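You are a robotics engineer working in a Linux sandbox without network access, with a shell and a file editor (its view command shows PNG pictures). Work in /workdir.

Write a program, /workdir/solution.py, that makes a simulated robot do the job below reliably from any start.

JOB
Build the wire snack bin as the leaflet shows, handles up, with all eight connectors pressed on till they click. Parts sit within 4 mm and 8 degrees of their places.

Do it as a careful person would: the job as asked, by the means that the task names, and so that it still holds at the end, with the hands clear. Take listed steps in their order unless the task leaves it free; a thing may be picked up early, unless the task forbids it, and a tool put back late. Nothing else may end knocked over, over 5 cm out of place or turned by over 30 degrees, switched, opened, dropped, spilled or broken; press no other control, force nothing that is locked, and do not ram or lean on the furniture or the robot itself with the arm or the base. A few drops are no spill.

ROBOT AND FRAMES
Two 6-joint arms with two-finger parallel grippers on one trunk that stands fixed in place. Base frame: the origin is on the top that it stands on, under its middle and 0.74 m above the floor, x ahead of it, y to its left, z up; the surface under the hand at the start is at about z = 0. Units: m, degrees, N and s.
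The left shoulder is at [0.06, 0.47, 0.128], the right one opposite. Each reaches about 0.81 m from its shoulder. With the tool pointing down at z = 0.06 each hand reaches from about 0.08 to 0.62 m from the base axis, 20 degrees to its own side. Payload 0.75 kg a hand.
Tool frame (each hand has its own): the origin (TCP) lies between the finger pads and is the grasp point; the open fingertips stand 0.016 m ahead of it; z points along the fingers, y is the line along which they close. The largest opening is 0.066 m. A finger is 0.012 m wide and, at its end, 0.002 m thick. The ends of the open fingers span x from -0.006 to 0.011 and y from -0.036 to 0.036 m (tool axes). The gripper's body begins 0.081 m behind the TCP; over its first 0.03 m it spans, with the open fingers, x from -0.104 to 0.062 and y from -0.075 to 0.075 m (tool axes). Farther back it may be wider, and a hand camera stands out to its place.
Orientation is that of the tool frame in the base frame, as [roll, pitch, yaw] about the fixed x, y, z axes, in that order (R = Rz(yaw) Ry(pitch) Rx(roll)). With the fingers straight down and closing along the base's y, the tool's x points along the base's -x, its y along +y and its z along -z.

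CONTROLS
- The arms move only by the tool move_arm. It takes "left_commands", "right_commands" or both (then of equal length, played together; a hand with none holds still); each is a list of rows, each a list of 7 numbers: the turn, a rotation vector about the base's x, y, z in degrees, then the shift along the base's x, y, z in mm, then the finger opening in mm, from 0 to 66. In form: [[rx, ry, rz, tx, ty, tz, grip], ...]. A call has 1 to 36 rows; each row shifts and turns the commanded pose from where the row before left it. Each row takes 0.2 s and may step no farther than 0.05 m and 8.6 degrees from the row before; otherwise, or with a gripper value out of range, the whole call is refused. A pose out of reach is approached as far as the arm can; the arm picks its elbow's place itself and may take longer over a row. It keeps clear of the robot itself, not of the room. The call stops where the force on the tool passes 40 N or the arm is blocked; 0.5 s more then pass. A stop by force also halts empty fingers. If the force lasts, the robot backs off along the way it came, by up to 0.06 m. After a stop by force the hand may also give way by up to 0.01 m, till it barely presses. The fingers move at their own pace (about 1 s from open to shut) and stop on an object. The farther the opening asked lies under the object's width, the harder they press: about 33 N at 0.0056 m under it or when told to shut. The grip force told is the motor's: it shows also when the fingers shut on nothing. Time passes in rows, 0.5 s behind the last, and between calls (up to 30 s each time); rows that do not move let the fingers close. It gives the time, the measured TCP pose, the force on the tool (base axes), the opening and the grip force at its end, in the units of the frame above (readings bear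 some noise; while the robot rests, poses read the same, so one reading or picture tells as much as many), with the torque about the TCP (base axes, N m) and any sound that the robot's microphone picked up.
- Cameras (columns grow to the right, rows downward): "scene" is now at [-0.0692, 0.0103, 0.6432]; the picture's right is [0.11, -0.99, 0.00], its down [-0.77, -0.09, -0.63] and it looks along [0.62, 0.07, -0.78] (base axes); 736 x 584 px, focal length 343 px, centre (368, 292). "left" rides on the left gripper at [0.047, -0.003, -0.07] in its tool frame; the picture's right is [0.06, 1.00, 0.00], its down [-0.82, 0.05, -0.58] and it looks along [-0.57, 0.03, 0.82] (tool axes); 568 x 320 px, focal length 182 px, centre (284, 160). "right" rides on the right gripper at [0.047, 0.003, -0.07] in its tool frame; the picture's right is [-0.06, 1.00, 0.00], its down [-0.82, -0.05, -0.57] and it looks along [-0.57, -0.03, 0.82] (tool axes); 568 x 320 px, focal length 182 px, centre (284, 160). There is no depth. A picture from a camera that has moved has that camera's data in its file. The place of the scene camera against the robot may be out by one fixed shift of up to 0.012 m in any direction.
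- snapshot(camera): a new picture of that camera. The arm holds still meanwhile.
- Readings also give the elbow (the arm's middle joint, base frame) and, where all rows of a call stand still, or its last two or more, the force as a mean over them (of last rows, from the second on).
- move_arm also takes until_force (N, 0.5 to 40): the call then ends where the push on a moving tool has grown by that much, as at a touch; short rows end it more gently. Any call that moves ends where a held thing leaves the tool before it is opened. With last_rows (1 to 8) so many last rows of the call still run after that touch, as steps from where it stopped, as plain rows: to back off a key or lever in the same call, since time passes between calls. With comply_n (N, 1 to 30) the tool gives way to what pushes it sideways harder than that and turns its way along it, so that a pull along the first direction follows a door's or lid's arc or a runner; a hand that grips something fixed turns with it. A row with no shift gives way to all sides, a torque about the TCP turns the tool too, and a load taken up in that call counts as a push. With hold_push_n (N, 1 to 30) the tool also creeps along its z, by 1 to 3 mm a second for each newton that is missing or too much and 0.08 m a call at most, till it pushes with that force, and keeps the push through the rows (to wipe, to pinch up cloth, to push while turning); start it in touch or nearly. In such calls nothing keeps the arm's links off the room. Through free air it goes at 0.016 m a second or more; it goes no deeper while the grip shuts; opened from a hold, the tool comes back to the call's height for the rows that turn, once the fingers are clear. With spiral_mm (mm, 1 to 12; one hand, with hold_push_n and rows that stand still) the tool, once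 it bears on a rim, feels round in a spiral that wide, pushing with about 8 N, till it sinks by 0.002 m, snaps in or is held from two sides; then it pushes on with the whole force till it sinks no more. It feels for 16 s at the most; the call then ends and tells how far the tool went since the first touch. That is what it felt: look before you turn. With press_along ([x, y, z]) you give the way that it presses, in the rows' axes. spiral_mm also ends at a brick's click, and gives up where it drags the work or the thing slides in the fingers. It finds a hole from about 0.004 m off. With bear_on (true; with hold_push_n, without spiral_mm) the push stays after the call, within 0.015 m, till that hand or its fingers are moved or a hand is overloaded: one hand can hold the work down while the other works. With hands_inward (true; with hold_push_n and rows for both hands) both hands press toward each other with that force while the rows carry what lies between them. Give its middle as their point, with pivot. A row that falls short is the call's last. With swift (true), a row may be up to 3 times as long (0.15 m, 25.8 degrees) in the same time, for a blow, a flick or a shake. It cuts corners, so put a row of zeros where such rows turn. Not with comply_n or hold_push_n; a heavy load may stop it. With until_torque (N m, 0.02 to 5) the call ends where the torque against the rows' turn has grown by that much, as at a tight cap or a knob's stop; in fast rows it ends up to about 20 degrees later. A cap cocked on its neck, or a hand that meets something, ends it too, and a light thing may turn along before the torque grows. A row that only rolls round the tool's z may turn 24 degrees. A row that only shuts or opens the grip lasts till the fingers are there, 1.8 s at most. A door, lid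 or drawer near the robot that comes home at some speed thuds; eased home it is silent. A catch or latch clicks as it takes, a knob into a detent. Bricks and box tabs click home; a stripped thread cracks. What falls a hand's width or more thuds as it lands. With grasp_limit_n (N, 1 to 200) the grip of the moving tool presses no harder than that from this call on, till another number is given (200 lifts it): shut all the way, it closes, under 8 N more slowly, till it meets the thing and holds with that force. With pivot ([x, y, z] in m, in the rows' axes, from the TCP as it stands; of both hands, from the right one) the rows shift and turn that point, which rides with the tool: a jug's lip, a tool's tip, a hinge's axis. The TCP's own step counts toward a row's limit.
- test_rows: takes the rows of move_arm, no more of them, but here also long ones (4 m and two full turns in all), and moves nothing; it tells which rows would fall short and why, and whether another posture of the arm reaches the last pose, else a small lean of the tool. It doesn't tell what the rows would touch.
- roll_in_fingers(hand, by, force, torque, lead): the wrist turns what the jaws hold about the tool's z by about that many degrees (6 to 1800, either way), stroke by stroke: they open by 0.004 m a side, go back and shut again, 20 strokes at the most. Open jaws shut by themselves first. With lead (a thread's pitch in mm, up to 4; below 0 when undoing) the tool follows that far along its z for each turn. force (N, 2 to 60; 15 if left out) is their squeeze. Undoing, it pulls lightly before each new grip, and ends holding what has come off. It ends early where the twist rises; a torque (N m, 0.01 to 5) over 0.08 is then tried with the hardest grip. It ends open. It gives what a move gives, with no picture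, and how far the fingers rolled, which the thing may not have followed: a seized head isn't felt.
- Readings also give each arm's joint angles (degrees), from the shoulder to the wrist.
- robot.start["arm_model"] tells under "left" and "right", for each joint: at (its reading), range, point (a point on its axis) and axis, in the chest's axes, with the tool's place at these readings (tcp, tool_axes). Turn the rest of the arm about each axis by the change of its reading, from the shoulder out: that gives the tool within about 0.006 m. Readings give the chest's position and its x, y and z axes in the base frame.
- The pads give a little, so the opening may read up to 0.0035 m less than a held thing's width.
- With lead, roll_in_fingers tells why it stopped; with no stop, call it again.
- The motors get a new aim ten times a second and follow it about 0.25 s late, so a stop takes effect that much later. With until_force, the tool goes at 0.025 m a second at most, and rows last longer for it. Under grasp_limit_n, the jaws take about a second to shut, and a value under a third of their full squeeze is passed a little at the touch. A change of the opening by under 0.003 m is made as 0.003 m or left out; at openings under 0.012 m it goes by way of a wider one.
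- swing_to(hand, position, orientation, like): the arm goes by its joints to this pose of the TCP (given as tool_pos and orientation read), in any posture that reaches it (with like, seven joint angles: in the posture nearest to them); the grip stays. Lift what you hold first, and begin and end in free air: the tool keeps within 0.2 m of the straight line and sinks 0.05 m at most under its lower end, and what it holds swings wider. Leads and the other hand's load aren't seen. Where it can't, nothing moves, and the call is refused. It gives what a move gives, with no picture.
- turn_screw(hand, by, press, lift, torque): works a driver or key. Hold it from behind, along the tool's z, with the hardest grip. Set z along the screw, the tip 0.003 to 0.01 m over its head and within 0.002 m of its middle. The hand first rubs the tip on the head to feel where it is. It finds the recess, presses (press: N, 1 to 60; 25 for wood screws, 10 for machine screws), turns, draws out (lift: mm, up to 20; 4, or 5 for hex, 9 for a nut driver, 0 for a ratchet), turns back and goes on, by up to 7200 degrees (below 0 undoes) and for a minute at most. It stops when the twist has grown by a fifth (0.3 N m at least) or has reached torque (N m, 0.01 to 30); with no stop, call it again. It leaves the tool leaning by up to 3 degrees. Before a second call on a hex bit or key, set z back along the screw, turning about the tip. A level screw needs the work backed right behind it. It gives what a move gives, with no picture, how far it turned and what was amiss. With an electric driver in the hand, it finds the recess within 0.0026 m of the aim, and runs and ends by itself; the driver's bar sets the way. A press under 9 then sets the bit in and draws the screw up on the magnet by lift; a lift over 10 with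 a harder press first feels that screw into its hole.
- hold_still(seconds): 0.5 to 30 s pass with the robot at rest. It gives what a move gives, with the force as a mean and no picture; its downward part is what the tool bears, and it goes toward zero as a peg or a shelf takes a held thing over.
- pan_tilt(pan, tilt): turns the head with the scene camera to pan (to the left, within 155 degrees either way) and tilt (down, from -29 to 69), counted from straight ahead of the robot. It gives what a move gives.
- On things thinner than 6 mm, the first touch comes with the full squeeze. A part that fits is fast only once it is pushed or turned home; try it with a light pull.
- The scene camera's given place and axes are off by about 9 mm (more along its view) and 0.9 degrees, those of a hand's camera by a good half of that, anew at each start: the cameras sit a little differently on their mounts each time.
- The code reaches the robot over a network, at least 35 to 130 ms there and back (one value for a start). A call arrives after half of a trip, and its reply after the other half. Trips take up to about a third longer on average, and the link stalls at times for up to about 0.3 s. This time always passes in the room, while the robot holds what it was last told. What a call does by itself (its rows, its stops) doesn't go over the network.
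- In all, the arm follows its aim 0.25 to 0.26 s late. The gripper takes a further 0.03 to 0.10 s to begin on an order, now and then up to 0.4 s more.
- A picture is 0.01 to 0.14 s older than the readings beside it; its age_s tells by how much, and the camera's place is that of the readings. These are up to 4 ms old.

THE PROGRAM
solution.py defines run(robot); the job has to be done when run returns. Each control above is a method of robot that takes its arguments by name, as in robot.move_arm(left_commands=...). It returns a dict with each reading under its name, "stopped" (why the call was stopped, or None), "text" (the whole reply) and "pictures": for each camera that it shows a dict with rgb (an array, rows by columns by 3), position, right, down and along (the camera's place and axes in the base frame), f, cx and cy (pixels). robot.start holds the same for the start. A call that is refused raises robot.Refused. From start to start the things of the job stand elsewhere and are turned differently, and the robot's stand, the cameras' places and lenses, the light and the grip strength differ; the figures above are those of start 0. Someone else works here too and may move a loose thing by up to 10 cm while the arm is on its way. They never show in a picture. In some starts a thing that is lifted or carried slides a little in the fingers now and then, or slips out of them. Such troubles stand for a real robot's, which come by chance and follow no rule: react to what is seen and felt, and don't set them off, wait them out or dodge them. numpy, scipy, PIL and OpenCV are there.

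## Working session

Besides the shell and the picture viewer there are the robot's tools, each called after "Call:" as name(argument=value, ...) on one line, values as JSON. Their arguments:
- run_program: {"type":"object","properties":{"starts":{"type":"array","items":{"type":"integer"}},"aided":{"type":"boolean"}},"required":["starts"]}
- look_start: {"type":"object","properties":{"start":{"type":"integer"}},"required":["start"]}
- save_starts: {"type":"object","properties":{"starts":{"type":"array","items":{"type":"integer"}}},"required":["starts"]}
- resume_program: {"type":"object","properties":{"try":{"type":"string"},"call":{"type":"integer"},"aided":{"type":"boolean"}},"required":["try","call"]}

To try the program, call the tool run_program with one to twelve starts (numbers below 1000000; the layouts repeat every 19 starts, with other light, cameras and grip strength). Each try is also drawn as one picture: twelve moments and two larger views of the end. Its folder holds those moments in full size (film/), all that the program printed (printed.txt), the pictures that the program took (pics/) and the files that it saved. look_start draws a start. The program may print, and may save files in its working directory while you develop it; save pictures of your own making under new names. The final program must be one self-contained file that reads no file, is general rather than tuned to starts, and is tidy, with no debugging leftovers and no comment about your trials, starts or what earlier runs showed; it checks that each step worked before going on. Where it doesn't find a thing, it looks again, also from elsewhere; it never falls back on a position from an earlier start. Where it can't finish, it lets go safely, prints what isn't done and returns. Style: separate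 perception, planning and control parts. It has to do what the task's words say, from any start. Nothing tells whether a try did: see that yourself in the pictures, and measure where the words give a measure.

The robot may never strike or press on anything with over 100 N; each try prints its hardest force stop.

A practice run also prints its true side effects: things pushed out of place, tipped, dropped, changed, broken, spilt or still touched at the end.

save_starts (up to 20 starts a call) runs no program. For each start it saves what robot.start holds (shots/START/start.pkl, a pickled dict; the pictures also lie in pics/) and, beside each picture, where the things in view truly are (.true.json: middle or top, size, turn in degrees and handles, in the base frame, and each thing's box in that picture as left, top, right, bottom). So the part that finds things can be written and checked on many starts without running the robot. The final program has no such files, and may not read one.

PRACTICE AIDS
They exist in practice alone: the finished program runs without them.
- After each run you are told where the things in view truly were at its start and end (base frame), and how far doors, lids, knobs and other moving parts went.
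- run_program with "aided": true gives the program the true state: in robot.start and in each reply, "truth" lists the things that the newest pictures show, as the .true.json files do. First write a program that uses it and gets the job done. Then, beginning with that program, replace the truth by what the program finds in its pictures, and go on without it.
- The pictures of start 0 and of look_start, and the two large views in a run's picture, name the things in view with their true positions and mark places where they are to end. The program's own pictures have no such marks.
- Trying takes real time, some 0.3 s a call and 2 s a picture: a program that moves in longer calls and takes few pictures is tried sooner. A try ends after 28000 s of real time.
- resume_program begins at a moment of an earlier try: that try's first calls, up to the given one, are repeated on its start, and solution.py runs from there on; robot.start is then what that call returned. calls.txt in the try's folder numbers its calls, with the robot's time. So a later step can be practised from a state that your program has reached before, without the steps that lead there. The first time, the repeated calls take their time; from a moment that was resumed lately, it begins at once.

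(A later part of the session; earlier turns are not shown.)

```bash
cd /workdir; cat src/30_vision.py src/32_fingers.py src/33_plan.py src/34_floor.py
```

```text
# ---------------------------------------------------------------------------
# Perception: laying line models of known parts over pictures
# ---------------------------------------------------------------------------

# A mark is a dark wire of a given radius, or one of these; an outline has a plain surface inside it.
DARK_EDGE, DARK_OUTLINE, ANY_EDGE, ANY_OUTLINE = 0.0, -1.0, -2.0, -3.0
PLAIN = 0.001, 0.002, 0.0035  # how far inside an outline its surface is tested
GLARE = 0.45  # pixels by which the bright side of an edge spreads over the dark one


class View:
    """One picture, the true pose of its camera, and the pixels that the own hand hides."""

    def __init__(self, picture, name):
        self.name = name
        self.rgb = picture["rgb"].astype(np.float32)
        self.grey = self.rgb @ np.float32([0.5, 0.4, 0.1])
        self.focal = picture["f"]
        self.centre = np.array([picture["cx"], picture["cy"]]) - 0.5
        self.told = self.camera = camera_pose(picture)
        self.hidden = np.zeros(self.grey.shape, bool)

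    @property
    def eye(self):
        return self.camera[:3, 3]

    def project(self, points):
        local = (points - self.eye) @ self.camera[:3, :3]
        depth = np.maximum(local[..., 2], 1e-3)
        return self.centre + self.focal * local[..., :2] / depth[..., None], depth

    def ray(self, pixels):
        flat_part = (np.asarray(pixels, float) - self.centre) / self.focal
        return np.insert(flat_part, 2, 1.0, axis=-1) @ self.camera[:3, :3].T

    def at_height(self, pixels, z):
        ray = self.ray(pixels)
        return self.eye + ray * ((z - self.eye[2]) / ray[..., 2])[..., None]

    def shows(self, pixels):
        rows, columns = self.hidden.shape
        u, v = np.moveaxis(np.rint(np.clip(pixels, -1, 1e4)).astype(int), -1, 0)
        inside = (u >= 2) & (u < columns - 2) & (v >= 2) & (v < rows - 2)
        return inside & ~self.hidden[np.clip(v, 0, rows - 1), np.clip(u, 0, columns - 1)]


def sample(image, pixels):
    """Image values at an array of pixel positions of any shape."""
    spots = np.asarray(pixels, np.float32).reshape(-1, 2)
    padded = np.pad(spots, ((0, -len(spots) % 1024), (0, 0))).reshape(-1, 1024, 2)
    values = cv2.remap(image, padded, None, cv2.INTER_LINEAR, borderMode=cv2.BORDER_REPLICATE)
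    values = values.reshape((-1,) + image.shape[2:])[:len(spots)]
    return values.reshape(pixels.shape[:-1] + image.shape[2:])


def marks(points, along, outward, kind):
    """Rows of a line model: point, direction of the line, its outer side, kind of mark."""
    points = np.asarray(points, float).reshape(-1, 3)
    return np.c_[points, np.broadcast_to(along, points.shape),
                 np.broadcast_to(outward, points.shape), np.full(len(points), kind)]


def line(a, b, kind, outward=(0, 0, 0), step=0.005):
    a, b = np.array(a, float), np.array(b, float)
    count = max(2, int(norm(b - a) / step))
    return marks(a + np.outer((np.arange(count) + 0.5) / count, b - a), (b - a) / norm(b - a),
                 outward, kind)


def spokes(count):
    angles = np.arange(count) * 2 * np.pi / count
    return np.c_[np.cos(angles), np.sin(angles), np.zeros(count)]


def rim(eye, centre, radius, height, kind, count=40):
    """The round parts of the outline of an upright cylinder, seen from above."""
    out = spokes(count)
    points = centre + radius * out
    points[((eye - points) * out).sum(1) < 0, 2] += height
    return marks(points, np.cross(UP, out), out, kind)


def carried(T, model):
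    R = T[:3, :3].T
    return np.c_[place(T, model[:, :3]), model[:, 3:6] @ R, model[:, 6:9] @ R, model[:, 9]]


def outlined(view, shape, T):
    """A shape (a function from the eye's place to a line model) at the pose T, for one view."""
    return carried(T, shape((view.eye - T[:3, 3]) @ T[:3, :3]))


def profiles(view, model, offsets):
    """For each mark: its pixel, the way across its line, and how well it fits at each offset."""
    pixels, depth = view.project(model[:, :3])
    along = view.project(model[:, :3] + 1e-4 * model[:, 3:6])[0] - pixels
    along /= norm(along)[:, None] + 1e-12
    across = along[:, ::-1] * [-1, 1]
    outward = view.project(model[:, :3] + 1e-4 * model[:, 6:9])[0] - pixels
    across[(outward * across).sum(1) < 0] *= -1
    pixels = np.where(depth[:, None] > 0.015, pixels, -1e3)
    track = pixels[:, None] + offsets[:, None] * across[:, None]

    def beside(image, rows, distance):
        spots = track[rows] + (np.reshape(distance, (-1, 1)) * across[rows])[:, None]
        return sum(sample(image, spots + k * along[rows, None]) for k in (-1, 0, 1)) / 3

    response = np.zeros(track.shape[:2])
    rows = model[:, 9] > 0
    if rows.any():
        half = np.maximum(model[rows, 9] * view.focal / depth[rows], 0.5)
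        a, b = beside(view.grey, rows, -half - 1.2), beside(view.grey, rows, half + 1.2)
        core = (beside(view.grey, rows, -0.6 * half) + beside(view.grey, rows, 0.6 * half)) / 2
        response[rows] = ((a + b) / 2 - core - 0.25 * abs(a - b)) / ((a + b) / 2 + 10)
        response[rows] /= np.clip(3 * half - 0.5, 1, 4)[:, None]  # thick wires have to be darker
    for kind in np.unique(model[~rows, 9]):
        rows = model[:, 9] == kind
        image = view.grey if kind > ANY_EDGE else view.rgb
        contrast = np.asarray if kind > ANY_EDGE else norm
        a, b = beside(image, rows, -0.8), beside(image, rows, 0.8)
        step = contrast(b - a)
        if kind in (DARK_OUTLINE, ANY_OUTLINE):
            inside = [beside(image, rows, -0.8 - deep * view.focal / depth[rows]) for deep in PLAIN]
            step -= 0.8 * np.max([contrast(c - a) for c in inside], 0).clip(0)
        response[rows] = step / (np.maximum(a, b).reshape(len(a), -1).max(1, keepdims=True) + 10)
    return pixels, across, response


def strength(response):
    return np.clip((response - 0.04) / 0.15, 0, 1)


def follow_marks(view, model, reach):
    """Seeks each mark across its line: that direction, the pixel found, weight, in sight."""
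    offsets = span(reach, 0.5)
    pixels, across, response = profiles(view, model, offsets)
    best = np.argmax((response * np.exp(-0.25 * (offsets / reach) ** 2))[:, 1:-1], 1) + 1
    a, b, c = (response[np.arange(len(model)), best + k] for k in (-1, 0, 1))
    offset = offsets[best] + np.clip(0.25 * (a - c) / np.minimum(a - 2 * b + c, -1e-6), -0.5, 0.5)
    found = pixels + (offset + GLARE * np.isin(model[:, 9], (DARK_EDGE, DARK_OUTLINE)))[:, None] * across
    seen = view.shows(pixels) & view.shows(found)
    return across, found, strength(b) * (b >= a) * (b >= c) * seen, seen


def pixel_slopes(view, points, centre, across):
    """How far points move across their lines as their shape turns about `centre` and shifts."""
    pixels, depth = view.project(points)
    slope = np.c_[across * view.focal, -(across * (pixels - view.centre)).sum(1)]
    slope = slope / depth[:, None] @ view.camera[:3, :3].T
    return np.c_[np.cross(points - centre, slope), slope]


def search(views, shape, guess, prior, reach=16):
    """The pose within the leeway of a guess that lays the most marks on lines, by random trials."""
    offsets, slopes, tables = span(reach, 0.5), [], []
    for view in views:
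        model = outlined(view, shape, guess)
        pixels, across, response = profiles(view, model, offsets)
        seen = view.shows(pixels)
        slopes.append(pixel_slopes(view, model[seen, :3], guess[:3, 3], across[seen]))
        tables.append(np.tanh(np.maximum(response[seen], 0) / 0.25))
    spread = np.linalg.cholesky(inv(prior))
    slopes, table = np.float32(2 * np.vstack(slopes) @ spread), np.vstack(tables)
    table = np.pad(np.float32(table - table.mean(1, keepdims=True)), ((0, 0), (1, 1)))
    rows, random = np.arange(len(table))[:, None], np.random.default_rng(0)
    trials = 1.3 * random.normal(size=(4000, 6))
    for keep, stir in (150, 0.35), (60, 0.2), (25, 0.1), (10, 0.05), (1, 0):
        columns = np.clip(slopes @ np.float32(trials.T) + (2 * reach + 1.5), 0, table.shape[1] - 1)
        scores = table[rows, columns.astype(int)].sum(0) - 0.5 * (trials ** 2).sum(1)
        best = trials[np.argsort(-scores)[:keep]]
        trials = np.vstack([best, np.repeat(best, 1500 // keep, 0) + stir * random.normal(size=(1500, 6))])
    return nudged(guess, spread @ best[0])


@dataclass
class Match:
    pose: np.ndarray
    information: np.ndarray
    count: int  # marks that lie on their lines in the pictures
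    share: float  # of the marks in sight

    @property
    def merit(self):
        return self.share * np.sqrt(self.count)


def match(views, shape, guess, prior, reaches, start=None, noise=0.4):
    """Refines the pose of a shape, from the guess or from another start."""
    T = guess if start is None else start
    for reach in reaches:
        found = []
        for view in views:
            model = shape((view.eye - T[:3, 3]) @ T[:3, :3])
            found.append((view, model[:, :3], *follow_marks(view, carried(T, model), reach)))
        for tolerance in np.array([0.3, 0.15, 0.15]) * reach:
            information, pull, count = prior.copy(), -prior @ gap(guess, T), 0
            for view, points, across, pixels, weight, _ in found:
                points = place(T, points)
                miss = ((pixels - view.project(points)[0]) * across).sum(1)
                slope = pixel_slopes(view, points, T[:3, 3], across)
                trust = weight / (1 + (miss / tolerance) ** 2) / noise ** 2
                information += (slope * trust[:, None]).T @ slope
                pull += slope.T @ (trust * miss)
                count += int(((weight > 0.15) & (abs(miss) < 0.7)).sum())
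            T = nudged(T, np.linalg.solve(information, pull))
    return Match(T, information, count, count / max(sum(f[-1].sum() for f in found), 1))


def best_match(views, shape, guess, prior, reaches, starts):
    """The best of the matches that begin at several poses."""
    return max((match(views, shape, guess, prior, reaches, start) for start in starts),
               key=lambda found: found.merit)


def match_mesh(views, shape, guess, prior, cell):
    """The best fit of a wire panel; as its mesh repeats, the fits one cell aside are tried too."""
    found = match(views, shape, guess, prior, (2, 1.5), search(views, shape, guess, prior))
    for _ in range(2):
        asides = [found.pose @ pose(t=way * step) for step in cell for way in (-1, 1)]
        rival = best_match(views, shape, guess, prior, (2, 1.5), asides)
        if rival.merit <= found.merit:
            break
        found = rival
    return found
# The inner and the upper edge of a finger as its camera sees them, and what else it covers.
FINGER_EDGES = np.array([[-1.4, 0.0, 16], [-21.8, 5.6, -40], [8.2, 1.6, 16], [13.8, 13.8, -12]]) / 1000
FINGER_COVER = np.array([[8.2, 0, 16], [-1.4, 0, 16], [-34, 9, -72], [16.2, 19, -24],
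                         [26, 5, -42], [26, 30, -42], [30, 30, -62], [30, 6, -62]]) / 1000


def match_fingers(view, mount, opening):
    """The tool frame in a hand camera's picture, for a rough pose of the camera on the hand."""
    model = []
    for side, (a, b, c, d) in zip((1, -1), both_fingers(FINGER_EDGES, opening)):
        model += [line(a, b, DARK_EDGE, (-1, -side, 0), 0.003),
                  line(c, d, DARK_EDGE, (1, side, 0), 0.002)]
    view = copy(view)
    view.camera, view.hidden = mount, np.zeros_like(view.hidden)
    return match([view], lambda eye: np.vstack(model), np.eye(4), leeway(1, 6),
                 (30, 20, 12, 6, 3, 2))


def hide_hull(view, points):
    if len(points):
        cover = np.zeros(view.hidden.shape, np.uint8)
        pixels = np.clip(view.project(points)[0], -3000, 3000).astype(np.int32)
        cv2.fillConvexPoly(cover, cv2.convexHull(pixels), 1)
        view.hidden = view.hidden | (cv2.dilate(cover, np.ones((7, 7))) > 0)


def hide_fingers(view, tool, opening):
    for points in both_fingers(FINGER_COVER, opening):
        hide_hull(view, place(tool, points))


def hide_balls(view, centres, radii):
    cover = view.hidden.astype(np.uint8)
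    pixels, depth = view.project(centres)
    sizes = view.focal * radii * norm(centres - view.eye) / depth ** 2
    for pixel, size in zip(pixels[depth > 1.5 * radii], sizes[depth > 1.5 * radii]):
        cv2.circle(cover, np.rint(pixel).astype(int), int(size + 1), 1, -1)
    view.hidden = cover > 0


def hide_part(view, kind, T):
    """Masks a connector, or a panel that is seen at such a slant that its mesh is opaque."""
    if kind.slots:
        return hide_balls(view, place(T, kind.height / 2 * UP[None]), np.array([RADIUS + 0.004]))
    if facing(kind, place(inv(T), view.eye[None])[0]) < 0.25:
        points = place(T, grid(np.linspace(-0.5, 0.5, 40) * kind.length, [-0.003, 0.003],
                               np.linspace(0, kind.height, 20)))
        hide_hull(view, points[view.project(points)[1] > 0.01])
class PlanView:
    """A picture laid on a level plane, to seek flat patterns in; its rows run along x."""

    def __init__(self, view, centre, reach, half, z, cell):
        self.steps = span(round(half / cell) * cell, cell)
        steps = span(reach + half, cell)
        self.points = grid(centre[0] + steps, centre[1] + steps, z).reshape(len(steps), -1, 3)
        pixels, depth = view.project(self.points)
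        self.seen = view.shows(pixels) & (depth > 0.01)
        self.rgb = sample(view.rgb, pixels) * self.seen[..., None]

    def seek(self, image, pattern, yaws):
        """Where the pattern (inner and outer weights at local points) fits best at each yaw."""
        size, found = len(self.steps), []
        for yaw in yaws:
            local = grid(self.steps, self.steps) @ turn(2, yaw)[:2, :2]
            inner, outer = pattern(local.reshape(size, size, 2))
            weights = inner / inner.sum() - 1.3 * outer / outer.sum()
            score = cv2.matchTemplate(np.float32(image), np.float32(weights), cv2.TM_CCORR)
            i, j = np.unravel_index(score.argmax(), score.shape)
            found.append((score[i, j], *self.points[i + size // 2, j + size // 2, :2], yaw))
        return [flat(*row[1:]) for row in sorted(found, reverse=True)]


LYING_FLAT = leeway([0.2, 0.2, 5], [15, 15, 1])


def find_rectangle(view, size, centre, reach, yaws, sides=4):
    """A pale tray or plate on the wood; with three sides, the one toward +x may be hidden."""
    half = np.array(size[:2]) / 2
    plan = PlanView(view, centre, reach, norm(half) + 0.03, size[2], 0.005)
    blue = plan.rgb[..., 2] / (plan.rgb[..., 0] + 1)
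    wood = np.percentile(blue[plan.seen], 30)
    pale = np.clip((blue - wood) / (0.9 - wood) * 2 - 1, -1, 1) * (plan.rgb[..., 0] > 70)

    def pattern(local):
        out = (abs(local) - half).max(-1)
        counts = (local[..., 0] < 0.5 * half[0]) | (sides == 4)
        return 1.0 * ((out < 0) & (out > -0.025) & counts), 1.0 * ((out > 0) & (out < 0.025) & counts)

    corners = np.c_[half * [[1, 1], [-1, 1], [-1, -1], [1, -1]], np.full(4, size[2])]
    model = np.vstack([line(corners[i], corners[(i + 1) % 4], ANY_EDGE, step=0.01)
                       for i in range(sides)])
    found = match([view], lambda eye: model, plan.seek(pale, pattern, yaws)[0], LYING_FLAT, (4, 3, 2))
    return levelled(found.pose) if found.share > 0.35 else None
FLOOR_PITCH = np.array([0.0144, 0.0146, 1])  # of its mesh


def floor_shape(eye, feet=(), mesh=True):
    """Line model of the floor panel: discs (some with feet on), frame and, if asked, mesh."""
    model = []
    for corner, stud in enumerate(STUDS):
        disc = rim(eye, stud, RADIUS, DISC_HEIGHT, DARK_EDGE)
        outer = (abs(disc[:, :2]) > abs(stud[:2]) + 0.002).any(1)
        model.append(disc[outer & ((disc[:, 2] == 0) | (corner not in feet))])
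    for s in (-1, 1):
        model.append(line([-0.088, s * 0.07265, 0.0035], [0.088, s * 0.07265, 0.0035], WIRE))
        model.append(line([s * 0.10775, -0.053, 0.0035], [s * 0.10775, 0.053, 0.0035], WIRE))
    if mesh:
        model.append(marks(grid(span(6.5, 1), span(4.5, 1), 0.004) * FLOOR_PITCH, (0, 1, 0), 0, 0.0007))
        model.append(marks(grid(span(7, 1), span(4, 1), 0.004) * FLOOR_PITCH, (1, 0, 0), 0, 0.0007))
    model = np.vstack(model)
    model = model[norm(abs(model[:, :2]) - STUDS[0, :2]) > RADIUS - 0.0005]
    for corner in feet:
        model = model[~behind(eye, model[:, :3], STUDS[corner], DISC_HEIGHT + FOOT.height)]
    return model


def behind(eye, points, centre, height):
    """Which low points a connector standing at `centre` hides from an eye above."""
    run = (eye - points)[:, :2] * (height / max(eye[2], height))
    along = np.clip(((centre - points)[:, :2] * run).sum(1) / (run ** 2).sum(1), 0, 1)
    return (along > 0) & (norm((points - centre)[:, :2] + along[:, None] * run) < RADIUS + 0.001)


def floor_pattern(local):
    to_disc = norm(abs(local) - STUDS[0, :2]) - RADIUS
    to_frame = (abs(local) - STUDS[0, :2]).max(-1)
    outside = np.minimum(to_disc, to_frame)
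    return (1.0 * (to_disc < 0) + (abs(to_frame + 0.002) < 0.003) + 0.1 * (to_frame < 0),
            1.0 * ((outside > 0.003) & (outside < 0.012)))


def seek_floor(view, centre, reach, yaws):
    """Rough poses of the floor panel within `reach` of a point, the likeliest first."""
    plan = PlanView(view, centre, reach, 0.165, 0.004, 0.003)
    red = plan.rgb[..., 0]
    around = cv2.morphologyEx(red, cv2.MORPH_CLOSE, np.ones((19, 19)))
    dark = np.minimum((around - red) / (around + 20), 0.5) * plan.seen
    return plan.seek(cv2.GaussianBlur(dark, (0, 0), 0.8), floor_pattern, yaws)


def match_floor(view, guess, prior, feet):
    """The fit of the whole floor panel near a guess, and that of its outline alone."""
    found = match_mesh([view], partial(floor_shape, feet=feet), guess, prior, np.diag(FLOOR_PITCH)[:2])
    return found, match([view], partial(floor_shape, feet=feet, mesh=False), guess, prior, (1.5,),
                        found.pose)
```

```bash
cd /workdir; cat src/36_connectors.py src/37_panels.py src/40_calibration.py
```

```text
def connector_outline(kind, eye):
    """Line model of a connector's rims and sides, whatever its turn about its axis."""
    edge = DARK_OUTLINE if kind is FOOT else ANY_OUTLINE
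    out = spokes(48)
    facing = out @ eye > RADIUS
    lower = facing if eye[2] > 0 else ~facing
    upper = facing if eye[2] < kind.rim else ~facing | (kind is TOP)
    model = [marks(RADIUS * out[rows] + z * UP, np.cross(UP, out[rows]), out[rows] + way * UP, edge)
             for rows, z, way in ((lower, 0, -1), (upper, kind.rim, 1))]
    away = norm(eye[:2])
    if away > 1.5 * RADIUS:
        for angle in np.arctan2(eye[1], eye[0]) + np.array([-1, 1]) * np.arccos(RADIUS / away):
            side = turn(2, angle)[:, 0]
            model.append(line(RADIUS * side + 0.003 * UP, RADIUS * side + (kind.rim - 0.003) * UP,
                              edge, side, 0.003))
    return np.vstack(model)


def slot_edges(kind, eye):
    """Line model of the mouths of those slots that face the eye."""
    model = [np.zeros((0, 10))]
    for angle, way in product(np.arange(4) * np.pi / 2, (-1, 1)):
        out, round_it, _ = turn(2, angle + way * WIRE / RADIUS).T
        sight = eye - RADIUS * out - np.mean(kind.slots) * UP
        if sight @ out > max(0.25 * norm(sight[:2]), 0.12 * norm(sight)):
            a, b = (RADIUS * out + z * UP for z in np.add(kind.slots, [0.002, -0.002]))
            model.append(line(a, b, DARK_EDGE if kind is FOOT else ANY_EDGE, way * round_it, 0.0015))
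    return np.vstack(model)


def connector_shape(kind, eye):
    outline = connector_outline(kind, eye)
    notched = (abs(outline[:, :2]).min(1) < 0.0055) & (outline[:, 2] == kind.rim * (kind is FOOT))
    return np.vstack([outline[~notched], slot_edges(kind, eye)])


def slot_yaw(views, kind, T):
    """The turn about its axis that lays a connector's slots best on edges, and how well."""
    yaws, scores = span(45, 2)[1:] * DEG, []
    for yaw in yaws:
        turned, total, count = T @ flat(0, 0, yaw), 0, 4
        for view in views:
            model = slot_edges(kind, (view.eye - T[:3, 3]) @ turned[:3, :3])
            if len(model):
                _, _, weight, seen = follow_marks(view, carried(turned, model), 1.5)
                total, count = total + weight.sum(), count + seen.sum()
        scores.append(total / count)
    scores = np.array(scores)
    scores = (2 * scores + np.roll(scores, 1) + np.roll(scores, -1)) / 4
    return yaws[scores.argmax()], scores.max() - np.median(scores)


def seek_connectors(views, spots, shapes):
    """Poses at those spots where the pictures have the outline of one of these connectors."""
    total, seen = np.zeros((len(shapes), len(spots))), np.zeros(len(spots))
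    for view in views:
        image = cv2.GaussianBlur(np.log(view.rgb + 20), (0, 0), 1.0)
        slopes = [cv2.Sobel(image, cv2.CV_32F, *order) / 8 for order in ((1, 0), (0, 1))]
        rows = np.flatnonzero(view.shows(view.project(spots + 0.016 * UP)[0]))
        seen[rows] += 1
        for (k, shape), spoke in product(enumerate(shapes), spokes(20)):
            axis, out = shape.pose[:3, 2], shape.pose[:3, :3] @ spoke
            points = spots[rows] + shape.pose[:3, 3] + RADIUS * out
            sights = view.eye - points
            points += np.outer((sights @ out) * (sights @ axis) < 0, shape.kind.rim * axis)
            pixels = view.project(points)[0]
            along = view.project(points + 0.001 * np.cross(axis, out))[0] - pixels
            along /= norm(along)[:, None] + 1e-9
            du, dv = (sample(slope, pixels) for slope in slopes)
            across = norm(du * along[:, 1:] - dv * along[:, :1])
            lengthwise = norm(du * along[:, :1] + dv * along[:, 1:])
            total[k, rows] += np.tanh((across - lengthwise) / 0.04) * view.shows(pixels) / 20
    score, found = total.max(0) / (seen + 0.5), []
    while score.max() > 0.2 and len(found) < 20:
        best = score.argmax()
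        found.append(shift(*spots[best]) @ shapes[total[:, best].argmax()].pose)
        score[norm(spots - spots[best]) < 1.6 * RADIUS] = 0
    return found


def connector_kind(views, T):
    """A foot is black and a top connector grey, against what lies around it."""
    ratios = []
    for view in views:
        top, around = (view.project(place(T, spokes(16) * radius + z * UP))[0]
                       for radius, z in ((0.011, 0.029), (0.035, 0)))
        if view.shows(top).all():
            ratios.append(np.median(sample(view.grey, top))
                          / np.percentile(sample(view.grey, around), 80))
    return FOOT if ratios and min(ratios) < 0.36 else TOP


def right_way_round(views, kind, T):
    """How much more plainly the cross of slots shows on the end that should have it than on the other."""
    contrasts = [0.0]
    for view, (z, way) in product(views, ((0.002, -1), (kind.height - 0.002, 1))):
        pixels = view.project(place(T, 0.012 * spokes(8) + z * UP))[0]
        sight = place(inv(T), view.eye[None])[0] - z * UP
        if way * sight[2] > 0.3 * norm(sight) and view.shows(pixels).all():
            grey = sample(view.grey, pixels)
            contrasts.append((way if kind is FOOT else -way) * (grey[1::2] - grey[::2]).sum() / grey.sum())
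    return np.mean(contrasts)


def match_connector(views, kind, guess, prior, tries=0, enough=0.6):
    """A connector's pose, or None."""
    found = best_match(views, partial(connector_outline, kind), guess, prior, (5, 3, 2),
                       scatter(guess, prior, tries))
    if found.share < 0.75 * enough:
        return None
    yaw, contrast = slot_yaw(views, kind, found.pose)
    spin = flat(0, 0, yaw)
    found = match(views, partial(connector_shape, kind), guess @ spin, prior, (2, 2),
                  found.pose @ spin)
    return found if contrast > 0.12 and found.count > 40 * enough and found.share > enough else None
def facing(kind, eye):
    """How squarely a wall panel is seen from these places in its frame: 1 face-on, 0 edge-on."""
    return abs(eye[..., 1]) / norm(eye - kind.height / 2 * UP)


def panel_outline(kind, eye):
    """Line model of a wall panel seen nearly edge-on, when it looks like one dark band."""
    half, top = kind.length / 2 - WIRE, kind.height - WIRE
    corners = np.array([[-half, 0, WIRE], [half, 0, WIRE], [half, 0, top], [-half, 0, top]])
    model = [np.zeros((0, 10))]
    for a, b, side in ((corners[i - 1], corners[i], side) for i in range(4) for side in (-1, 1)):
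        out = side * np.cross(b - a, eye - a)
        out /= norm(out) + 1e-12
        if ((corners - eye) @ out / norm(corners - eye) < 0.5 * WIRE / norm(a - eye)).all():
            edge = line(a + WIRE * out, b + WIRE * out, DARK_EDGE, out)
            model.append(edge[(abs(edge[:, 0]) > 0.04) | (edge[:, 2] < 0.05) | (kind.handle == 0)])
    return np.vstack(model)


def panel_shape(kind, eye, mesh=True):
    """Line model of a wall panel: frame, handle and, if the eye sees its face, mesh."""
    half, top = kind.length / 2 - WIRE, kind.height - WIRE
    if facing(kind, eye) < 0.15:
        return panel_outline(kind, eye)
    model = [line((-half + 0.003, 0, z), (half - 0.003, 0, z), WIRE) for z in (WIRE, top)]
    model += [line((x, 0, 0.005), (x, 0, top - 0.003), WIRE, step=0.004) for x in (-half, half)]
    if kind.handle:
        bar = top + kind.handle
        model += [line((x, 0, top + 0.004), (x, 0, bar - 0.007), WIRE, step=0.003) for x in (-0.03, 0.03)]
        model.append(line((-0.022, 0, bar), (0.022, 0, bar), WIRE, step=0.004))
    if mesh and facing(kind, eye) > 0.35:
        xs, zs = np.linspace(-half, half, 2 * round(half / 0.007) + 1), np.linspace(WIRE, top, 17)
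        model.append(marks(grid(xs[2:-1:2], 0, zs[1::2]), UP, 0, 0.0007))
        model.append(marks(grid(xs[1::2], 0, zs[2:-1:2]), (1, 0, 0), 0, 0.0007))
    return np.vstack(model)


def match_panel(views, kind, guess, prior):
    """The pose of a wall panel whose face at least one of the pictures shows, or None."""
    found = match_mesh(views, partial(panel_shape, kind), guess, prior, 0.014 * np.eye(3)[::2])
    return found.pose if found.share > 0.55 and found.count > 110 else None


def match_racked(views, kind, guess, prior, starts):
    """The best fit of a panel in the rack, where its neighbours' mesh shows through its own."""
    frame = best_match(views, partial(panel_shape, kind, mesh=False), guess, prior, (5, 3, 2), starts)
    found = match(views, partial(panel_shape, kind), guess, prior, (2, 1.5), frame.pose)
    found.share = frame.share
    return found


def seek_panels(views, rack):
    """The panels that stand in the rack's clips, the surest first."""
    fits = []
    for kind, offset in product((LONG, SHORT), span(0.088, 0.008)):
        guess = rack @ shift(0, offset, TRAY_FLOOR)
        prior = leeway([2, 0.4, 1], [3, 5, 2], guess[:3, :3])
        starts = [guess @ pose(turn(0, lean)) for lean in (-2 * DEG, 2 * DEG)]
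        fits.append((match_racked(views, kind, guess, prior, starts), kind))
    panels = []
    for found, kind in sorted(fits, key=lambda fit: (0.35 - fit[0].share) * (fit[1].length + 0.12)):
        if found.share > 0.48 and all(norm(gap(found.pose, p.pose)[3:]) > 0.03 for p in panels):
            panels.append(Part(kind, found.pose))
    return panels
class Calibration:
    """Fits the errors of the arms and cameras to all sightings of the floor panel and fingers."""

    UNMODELLED = np.linalg.inv(leeway(0.07, 0.3))
    AT_ODDS = 50  # a rise in the squared misfit that noise does not explain
    TELLING = 120  # marks that a sighting needs to prove that the panel has moved

    def __init__(self, rigs):
        self.rigs = rigs
        self.stands = np.zeros((0, 3))  # x, y and yaw of each place where the panel has lain
        self.sightings = []
        self.fingers = {}
        self.cost = 0.0

    def _weight(self, found):
        return np.linalg.cholesky(np.linalg.inv(np.linalg.inv(found.information)
                                                + self.UNMODELLED)).T

    def add_fingers(self, name, mount, found):
        self.fingers[name] = inv(mount) @ found.pose, self._weight(found)
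        self._accept(*self._fit(self.sightings, self.stands))

    def add_floor(self, name, view, found, moved):
        """Takes in a sighting and gives the panel's pose, or None if the sighting cannot be true."""
        elsewhere = np.vstack([self.stands, [*found.pose[:2, 3], yaw_of(found.pose)]])
        options = [self.stands, elsewhere] if found.count > self.TELLING else [self.stands]
        for stands in [elsewhere] if moved or not self.sightings else options:
            sightings = self.sightings + [(name, view.told, inv(view.camera) @ found.pose,
                                           self._weight(found), len(stands) - 1)]
            values, cost = self._fit(sightings, stands)
            if cost < self.cost + self.AT_ODDS:
                self.sightings = sightings
                self._accept(values, cost)
                return flat(*self.stands[-1])
        return None

    def _split(self, values):
        *errors, stands = np.split(values, np.cumsum([len(r.SPREAD) for r in self.rigs.values()]))
        return dict(zip(self.rigs, errors)), stands.reshape(-1, 3)

    def _accept(self, values, cost):
        errors, self.stands = self._split(values)
        self.cost = cost
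        for name, rig in self.rigs.items():
            rig.errors = errors[name]

    def _fit(self, sightings, stands):
        stacks = {name: [np.array(column) for column in zip(*(s[1:] for s in sightings
                                                              if s[0] == name))]
                  for name in self.rigs if any(s[0] == name for s in sightings)}
        spread = np.concatenate([rig.SPREAD for rig in self.rigs.values()])

        def misses(values):
            errors, places = self._split(values)
            parts = [values[:len(spread)] / spread]
            for name, (told, seen, weight, stand) in stacks.items():
                floors = self.rigs[name].camera(told, errors[name]) @ seen
                parts.append((weight @ gap(flat(*places[stand].T), floors)[..., None]).ravel())
            for name, (seen, weight) in self.fingers.items():
                parts.append(weight @ gap(np.eye(4), self.rigs[name].mount(errors[name]) @ seen))
            return np.concatenate(parts)

        values = np.concatenate([rig.errors for rig in self.rigs.values()] + [stands.ravel()])
        for _ in range(3):
            miss = misses(values)
            slope = np.array([misses(values + step) - miss for step in 1e-6 * np.eye(len(values))])
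            step = np.linalg.lstsq(slope.T / 1e-6, -miss, rcond=None)[0]
            values = values + step
            if abs(step).max() < 0.003:
                break
        return values, (misses(values) ** 2).sum()
```

```bash
cd /workdir; cat src/45_eyes.py src/60_control.py
```

```text
class Eyes:
    """Takes pictures and keeps the cameras' calibration and the room's model up to date."""

    ROUGH, FINE = leeway(4, 20), leeway([0.7, 0.7, 2], [6, 6, 3])
    STANDING, LYING = leeway([0.4, 0.4, 3], [6, 6, 2.5]), leeway([3, 3, 8], [6, 6, 2.5])

    def __init__(self, robot, hands, room):
        self.robot, self.room = robot, room
        self.hands = {hand.side: hand for hand in hands}
        self.rigs = {"scene": Mast(), **{hand.side: hand.arm for hand in hands}}
        self.calibration = Calibration(self.rigs)

    def snap(self, name):
        picture = self.robot.snapshot(camera=name)["pictures"][name]
        if name in self.hands:
            self.rigs[name].note_mount(self.hands[name].read_pose, camera_pose(picture))
        return self.posed(View(picture, name))

    def posed(self, view):
        """Brings a picture's camera pose and finger mask up to the newest calibration."""
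        rig = self.rigs[view.name]
        view.camera, view.hidden = rig.camera(view.told), np.zeros_like(view.hidden)
        if view.name in self.hands:
            hide_fingers(view, view.camera @ inv(rig.mount()), self.hands[view.name].width)
        for name, hand in self.hands.items():
            if name != view.name:
                hide_balls(view, *arm_balls(hand.arm, hand.q, hand_balls(hand.width)))
        return view

    def sight_fingers(self, view):
        mount = self.rigs[view.name].mount()
        found = match_fingers(view, mount, self.hands[view.name].width)
        if found.share > 0.85 and view.name not in self.calibration.fingers:
            self.calibration.add_fingers(view.name, mount, found)
            self.posed(view)

    def sight_fixtures(self, view):
        """Finds the leaflet and the trays in a scene picture."""
        for name, found in (
                ("leaflet", find_rectangle(view, (*LEAFLET[:2], 0.002), (0.2, 0), 0.22,
                                           span(40, 4) * DEG, sides=3)),
                ("tray", find_rectangle(view, TRAY, (0.55, 0.38), 0.18, span(88, 4) * DEG)),
                ("rack", find_rectangle(view, TRAY, (0.52, -0.22), 0.18, span(88, 4) * DEG))):
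            if found is not None:
                setattr(self.room, name, found)

    def _like_before(self, T):
        """The panel looks the same after a half turn; its corners keep their numbers."""
        before = self.room.floor
        if before is not None and abs(wrap(yaw_of(T) - yaw_of(before))) > np.pi / 2:
            return T @ flat(0, 0, np.pi)
        return T

    def past_parts(self, view, skip=None):
        """A copy of a picture in which the held and the built parts, all but one, are masked."""
        room, view = self.room, copy(view)
        for hand in self.hands.values():
            if hand.load and hand.load is not skip:
                hide_part(view, hand.load.kind, hand.tool @ hand.load.pose)
        for part in room.built.values():
            if part is not skip and (skip or part.kind is not FOOT):
                hide_part(view, part.kind, room.floor @ part.pose)
        return view

    def sight_floor(self, whole, rough=False):
        """Finds the floor panel in a picture, near its last place or else farther off."""
        room, feet, view = self.room, self.room.fitted(FOOT), self.past_parts(whole)
        fits = [] if rough else [match_floor(view, room.floor, self.FINE, feet)]
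        if rough or fits[0][1].share < 0.75:
            guesses = (seek_floor(view, (0.52, 0.05), 0.25, span(88, 4) * DEG) if view.name == "scene"
                       else seek_floor(view, room.floor[:2, 3], 0.13,
                                       yaw_of(room.floor) + span(45, 3) * DEG))
            for guess in guesses[:2]:
                near_it = match([view], partial(floor_shape, feet=feet, mesh=False), guess,
                                self.ROUGH if rough else self.FINE, (12, 8, 5, 3, 2))
                fits.append(match_floor(view, self._like_before(near_it.pose), self.FINE, feet))
        found, outline = max(fits, key=lambda fit: fit[0].merit * fit[1].share)
        usual = not rough and found is fits[0][0]
        if found.share < 0.55 or outline.share < (0.58 if usual else 0.7) or outline.count < (28 if usual else 50):
            return False
        floor = self.calibration.add_floor(view.name, view, found, room.touched)
        if floor is None:
            return False
        room.floor, room.touched = floor, False
        self.posed(whole)
        return True

    def sight_connectors(self, views):
        """Lists the loose connectors anew from several pictures of the tray and its surroundings."""
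        room, found = self.room, []
        for guess in seek_connectors(views, room.tray_spots(), [Part(FOOT, np.eye(4)), Part(TOP, np.eye(4))]):
            kind = connector_kind(views, guess)
            fit = match_connector(views, kind, guess, self.STANDING, enough=0.5)
            if fit and all(norm(gap(fit.pose, p.pose)[3:]) > 1.5 * RADIUS for _, p in found):
                found.append((fit.share, Part(kind, fit.pose)))
        found.sort(key=lambda entry: -entry[0])
        room.loose = [part for part in room.loose if not part.kind.slots]
        for kind in FOOT, TOP:
            room.loose += [part for _, part in found if part.kind is kind][:4 - len(room.fitted(kind))]

    def sight_stray(self, views, kind, centre):
        """A connector near a point that is not yet listed, however it lies; None if there is none."""
        lying = resting(kind, np.zeros(3), np.arange(0, 180, 15) * DEG, 90)
        shapes, best, stray = [Part(kind, T) for T in (np.eye(4), *lying)], 5.5, None
        for guess in seek_connectors(views, self.room.stray_spots(centre), shapes)[:3]:
            tip = Part(kind, guess).tip
            if not tip and connector_kind(views, guess) is not kind:
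                continue
            for T in guess, guess @ pose(turn(0, np.pi), kind.height * UP):
                found = match_connector(views, kind, T, self.LYING if tip else self.STANDING, 6, 0.4)
                merit = found.merit * (1 + 1.5 * right_way_round(views, kind, found.pose)) if found else 0
                if merit > best:
                    best, stray = merit, Part(kind, found.pose)
        return stray

    def sight_connector(self, view, part):
        """Measures a loose connector afresh; says whether it is still where it was."""
        found = match_connector([view], part.kind, part.pose, self.STANDING, 20)
        if found:
            part.pose = levelled(found.pose, found.pose[2, 3])
        return bool(found)

    def sight_held_connector(self, view):
        """Measures how a connector sits in the fingers, where it may have turned or slid."""
        hand = self.hands[view.name]
        tool = view.camera @ inv(hand.arm.mount())
        guess, shape = tool @ hand.load.pose, partial(connector_shape, hand.load.kind)
        prior = leeway([0.7, 1.2, 3], [2, 0.5, 3], turn(2, yaw_of(tool)))
        found = match([view], shape, guess, prior, (2, 1.5), search([view], shape, guess, prior, 24))
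        if found.share > 0.3:
            hand.load.pose = inv(tool) @ found.pose
        return found.share > 0.3

    def sight_panels(self, views):
        """Lists the panels in the rack anew."""
        room, found = self.room, seek_panels(views, self.room.rack)
        room.loose = [part for part in room.loose if part.kind.slots]
        for kind in LONG, SHORT:
            room.loose += [part for part in found if part.kind is kind][:2 - len(room.fitted(kind))]

    def sight_panel(self, views, part):
        """Measures a panel in the rack afresh; says whether it is still where it was."""
        prior = leeway([1, 0.2, 0.5], [0.5, 2, 0.3], part.pose[:3, :3])
        found = match_racked(views, part.kind, part.pose, prior, scatter(part.pose, prior, 8))
        if found.share > 0.48:
            part.pose = found.pose
        return found.share > 0.48

    def sight_held_panel(self, views, hand):
        """Measures how a panel hangs in the fingers, where it may have swung in its own plane."""
        guess = hand.tool @ hand.load.pose
        prior = about(leeway([1.5, 5, 1], [4, 1, 4], guess[:3, :3]), (hand.tool - guess)[:3, 3])
        found = match_panel([self.past_parts(view, hand.load) for view in views], hand.load.kind,
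                            guess, prior)
        if found is not None:
            hand.load.pose = inv(hand.tool) @ found
        return found is not None

    def sight_wall(self, views, part):
        """Measures a panel that stands in the feet, in the frame of the floor panel."""
        guess = self.room.floor @ part.pose
        prior = leeway([2, 2, 1], [2.5, 1.5, 4], guess[:3, :3])
        found = match_panel([self.past_parts(view, part) for view in views], part.kind, guess, prior)
        if found is not None:
            part.pose = inv(self.room.floor) @ found
        return found is not None

    def sight_seated(self, views, part):
        """Measures a connector that sits on its seat, perhaps too high, in the floor panel's frame."""
        guess = self.room.floor @ part.pose @ shift(z=0.003)
        prior = leeway([2, 2, 2], [2, 2, 5], guess[:3, :3])
        found = best_match(views, partial(connector_outline, part.kind), guess, prior, (3, 2, 1.5),
                           scatter(guess, prior, 20))
        if found.share < 0.6 or found.count < 45:
            return False
        part.pose = inv(self.room.floor) @ found.pose
        return True

    def sight_lean(self, views, corners):
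        """How far the tops of a long wall stand outward of their studs; None if neither is made out."""
        leans = []
        for corner in corners:
            seat = self.room.floor @ seat_of(TOP, corner)
            found = best_match(views, partial(connector_outline, TOP), seat,
                               leeway([1, 0.5, 1], [2, 3, 0.7], seat[:3, :3]), (3, 2, 1.5),
                               [seat @ shift(y=y) for y in (-0.003, 0, 0.003)])
            if found.share > 0.6 and found.count > 50:
                middle = inv(self.room.floor) @ found.pose @ shift(z=TOP.height / 2)
                leans.append(abs(middle[1, 3]) - STUDS[0, 1])
        return max(leans, key=abs, default=None)
# ---------------------------------------------------------------------------
# Control
# ---------------------------------------------------------------------------


class Trouble(Exception):
    """A step did not work out."""


class OutOfReach(Trouble):
    """The left arm cannot get at a seat from where the bin stands."""


class Hand:
    """Moves one arm to true poses, making up for the play that friction gives its joints."""

    PLAY = np.array([0.08, 1.15, 0.3, 0.05, 0.1, 0.05]) * DEG
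    DOUBT = np.array([0.06, 0.5, 0.17, 0.15, 0.13, 0.1]) * DEG  # of a step that turns a joint back
    STIFFNESS = np.array([5.0, 6.0, 5.0, 2.3, 2.3, 1.0]) / DEG  # N m / rad
    PUSHES = (10, 0), (15, 0), (19, 0), (19, 0.7), (21, 1), (23, 1.3), (25, 1.6), (27, 1.6), (28, 1)
    WIGGLE = np.zeros((2, 20, 6))  # sideways shoves (N) all round, and twists about the vertical
    WIGGLE[0, 1:-1, 3:] = 4 * np.tile(spokes(6), (3, 1))
    WIGGLE[1, 1:-1, 2] = 3 * DEG * spokes(18)[:, 1]
    CUT_SHORT = "out of reach", "commanded pose is now the measured one"

    def __init__(self, robot, side):
        self.robot, self.side = robot, side
        self.arm = Arm(robot.start, side)
        self.opening = WIDEST
        self.load = None  # the part in the fingers, posed in the tool frame
        self.clicked = False
        self._note(robot.start)
        self.aim = self.q.copy()
        self.slack = np.zeros(6)  # the way in which each joint was last driven
        self.tare()

    def _note(self, reply):
        self.q = self.arm.read_joints(reply)
        self.read_pose = self.arm.read_tool(reply)
        self.width = reply[self.side + "_width"]
        self.force = np.array(reply[self.side + "_ft_force"])
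        self.clicked |= any(sound in str(reply.get("heard")) for sound in ("snap", "click"))

    @property
    def tool(self):
        return self.arm.tool(self.q)

    @property
    def sag(self):
        return self.aim - self.q - self.slack * self.PLAY

    @property
    def borne(self):
        """The upward force on the tool since it was last tared."""
        return self.force[2] - self.free_force

    @property
    def holds(self):
        """Whether the fingers are shut on something as thick as their load."""
        return self.opening == 0 and self.width > (0.025 if self.load.kind.slots else WIRE)

    @property
    def balls(self):
        return hand_balls(max(self.width, self.opening), self.load)

    def send(self, aims, **options):
        """Runs the motors' aim through these joint angles; says whether nothing stopped it."""
        chain = [self.aim]
        for aim in np.clip(aims, *(self.arm.limits + [DEG, -DEG]).T):
            poses = self.arm.chain(np.linspace(chain[-1], aim, 9))[0]
            pace = 8 * gap(poses[:-1], poses[1:])
            count = 1 + int(max(norm(pace[:, :3]).max() / (7 * DEG), norm(pace[:, 3:]).max() / 0.04,
                                abs(aim - chain[-1]).max() / (6 * DEG)))
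            chain.extend(np.linspace(chain[-1], aim, count + 1)[1:])
        for first in range(0, len(chain) - 1, 36):
            part = np.array(chain[first:first + 37])
            poses = self.arm.chain(part)[0]
            steps = gap(poses[:-1], poses[1:])
            rows = np.c_[steps[:, :3] / DEG, steps[:, 3:] * 1000,
                         np.full(len(steps), self.opening * 1000)]
            reply = self.robot.move_arm(**{self.side + "_commands": rows.tolist()}, **options)
            self._note(reply)
            self.aim = part[-1]
            if (reply["stopped"] or abs(self.aim - self.q).max() > 12 * DEG
                    or any(words in reply["text"] for words in self.CUT_SHORT)):
                self.aim, self.slack = self.q.copy(), np.zeros(6)
                return False
        return True

    def follow(self, path, **options):
        """Leads the joints through these readings."""
        aims, last, sag = [], self.q, self.sag
        for q in path:
            slack = np.where(abs(q - last) > 0.01 * DEG, np.sign(q - last), self.slack)
            if (slack != self.slack).any() and abs(q - last).max() > 2 * DEG:
                aims.append(last + sag + slack * self.PLAY)
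            aims.append(q + sag + slack * self.PLAY)
            last, self.slack = q, slack
        return self.send(aims, **options)

    def glide(self, target, step=0.01, **options):
        """Moves the tool along a straight line, as far as it can; says whether it got there."""
        way = gap(self.tool, target)
        count = 1 + int(max(norm(way[3:]) / step, norm(way[:3]) / (4 * DEG)))
        poses = nudged(self.tool, np.outer(np.arange(1, count + 1) / count, way))
        path, room = self.arm.joints(poses, self.q)
        reached = np.logical_and.accumulate(room >= min(-2 * DEG, room[0] - DEG))
        return self.follow(path[reached], **options) and reached.all()

    def miss(self, target, point):
        """The turn to the target pose, and the shift that this means for a point on the tool."""
        way = gap(self.tool, target)
        return np.r_[way[:3], way[3:] + np.cross(way[:3], point - self.tool[:3, 3])]

    def nudge(self, target, point, weights):
        """One small step toward a pose; it turns a joint back only where that pays."""
        slope = weights[:, None] * self.arm.jacobian(self.q, point)
        wish = weights * self.miss(target, point) * [0.75, 0.75, 0.75, 0.75, 0.75, 1]
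        doubts = (norm(slope.T) * self.DOUBT) ** 2
        best, step = np.inf, None
        for signs in product((1, -1), repeat=6):
            sizes, rest = nnls(slope * signs, wish)
            cost = rest ** 2 + doubts[(signs != self.slack) & (sizes > 0)].sum()
            if cost < best:
                best, step = cost, sizes * signs
        return self.follow([self.q + step])

    def tare(self):
        """Notes, in free air, how far the joints sag and what force is read."""
        self.free_sag, self.free_force = self.sag, self.force[2]

    def push(self, point):
        """Bears down ever harder on the load, with a growing wiggle, till it clicks in at this point.

        Each joint is aimed past its place by as much as its share of the load takes, so that the
        tool does not swerve; what the big joints then fall short by is made up in the next step.
        It ends early where the fingers slide down the load, and says whether the load came free."""
        anchor, trim, free = self.tool, np.r_[0, self.PLAY[1], 0, 0, 0, 0], False
        for force, wiggle in self.PUSHES:
            slope, last = self.arm.jacobian(self.q, point), self.clicked
            if last:
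                anchor, force, wiggle = self.tool, max(force, 19), 0
            shoves, twists = wiggle * self.WIGGLE if wiggle else np.zeros((2, 1, 6))
            steps = (self.miss(anchor, point) * [1, 1, 1, 1, 1, 0] + twists) @ inv(slope).T
            loads = shoves @ slope - force * slope[5]
            if not self.send(self.q + steps + self.free_sag + loads / self.STIFFNESS + trim) or last:
                break
            height = (self.tool @ self.load.pose)[2, 3] - point[2]
            free = height > 0.003 and (anchor - self.tool)[2, 3] > 0.004 and self.borne < 4
            if not self.clicked and (free or height < -0.006):
                break
            felt = -self.force @ self.arm.jacobian(self.q, self.tool[:3, 3])[3:]
            trim[1:3] += 0.6 * ((loads[-1] - felt) / self.STIFFNESS)[1:3]
        self.relax()
        return free and not self.clicked

    def relax(self):
        """Takes the strain off the joints, so that the tool stays put when it comes free."""
        self.slack = np.zeros(6)
        self.send([self.q + self.free_sag])

    def grip(self, opening):
        self.opening = opening
        self.send([self.aim])
```

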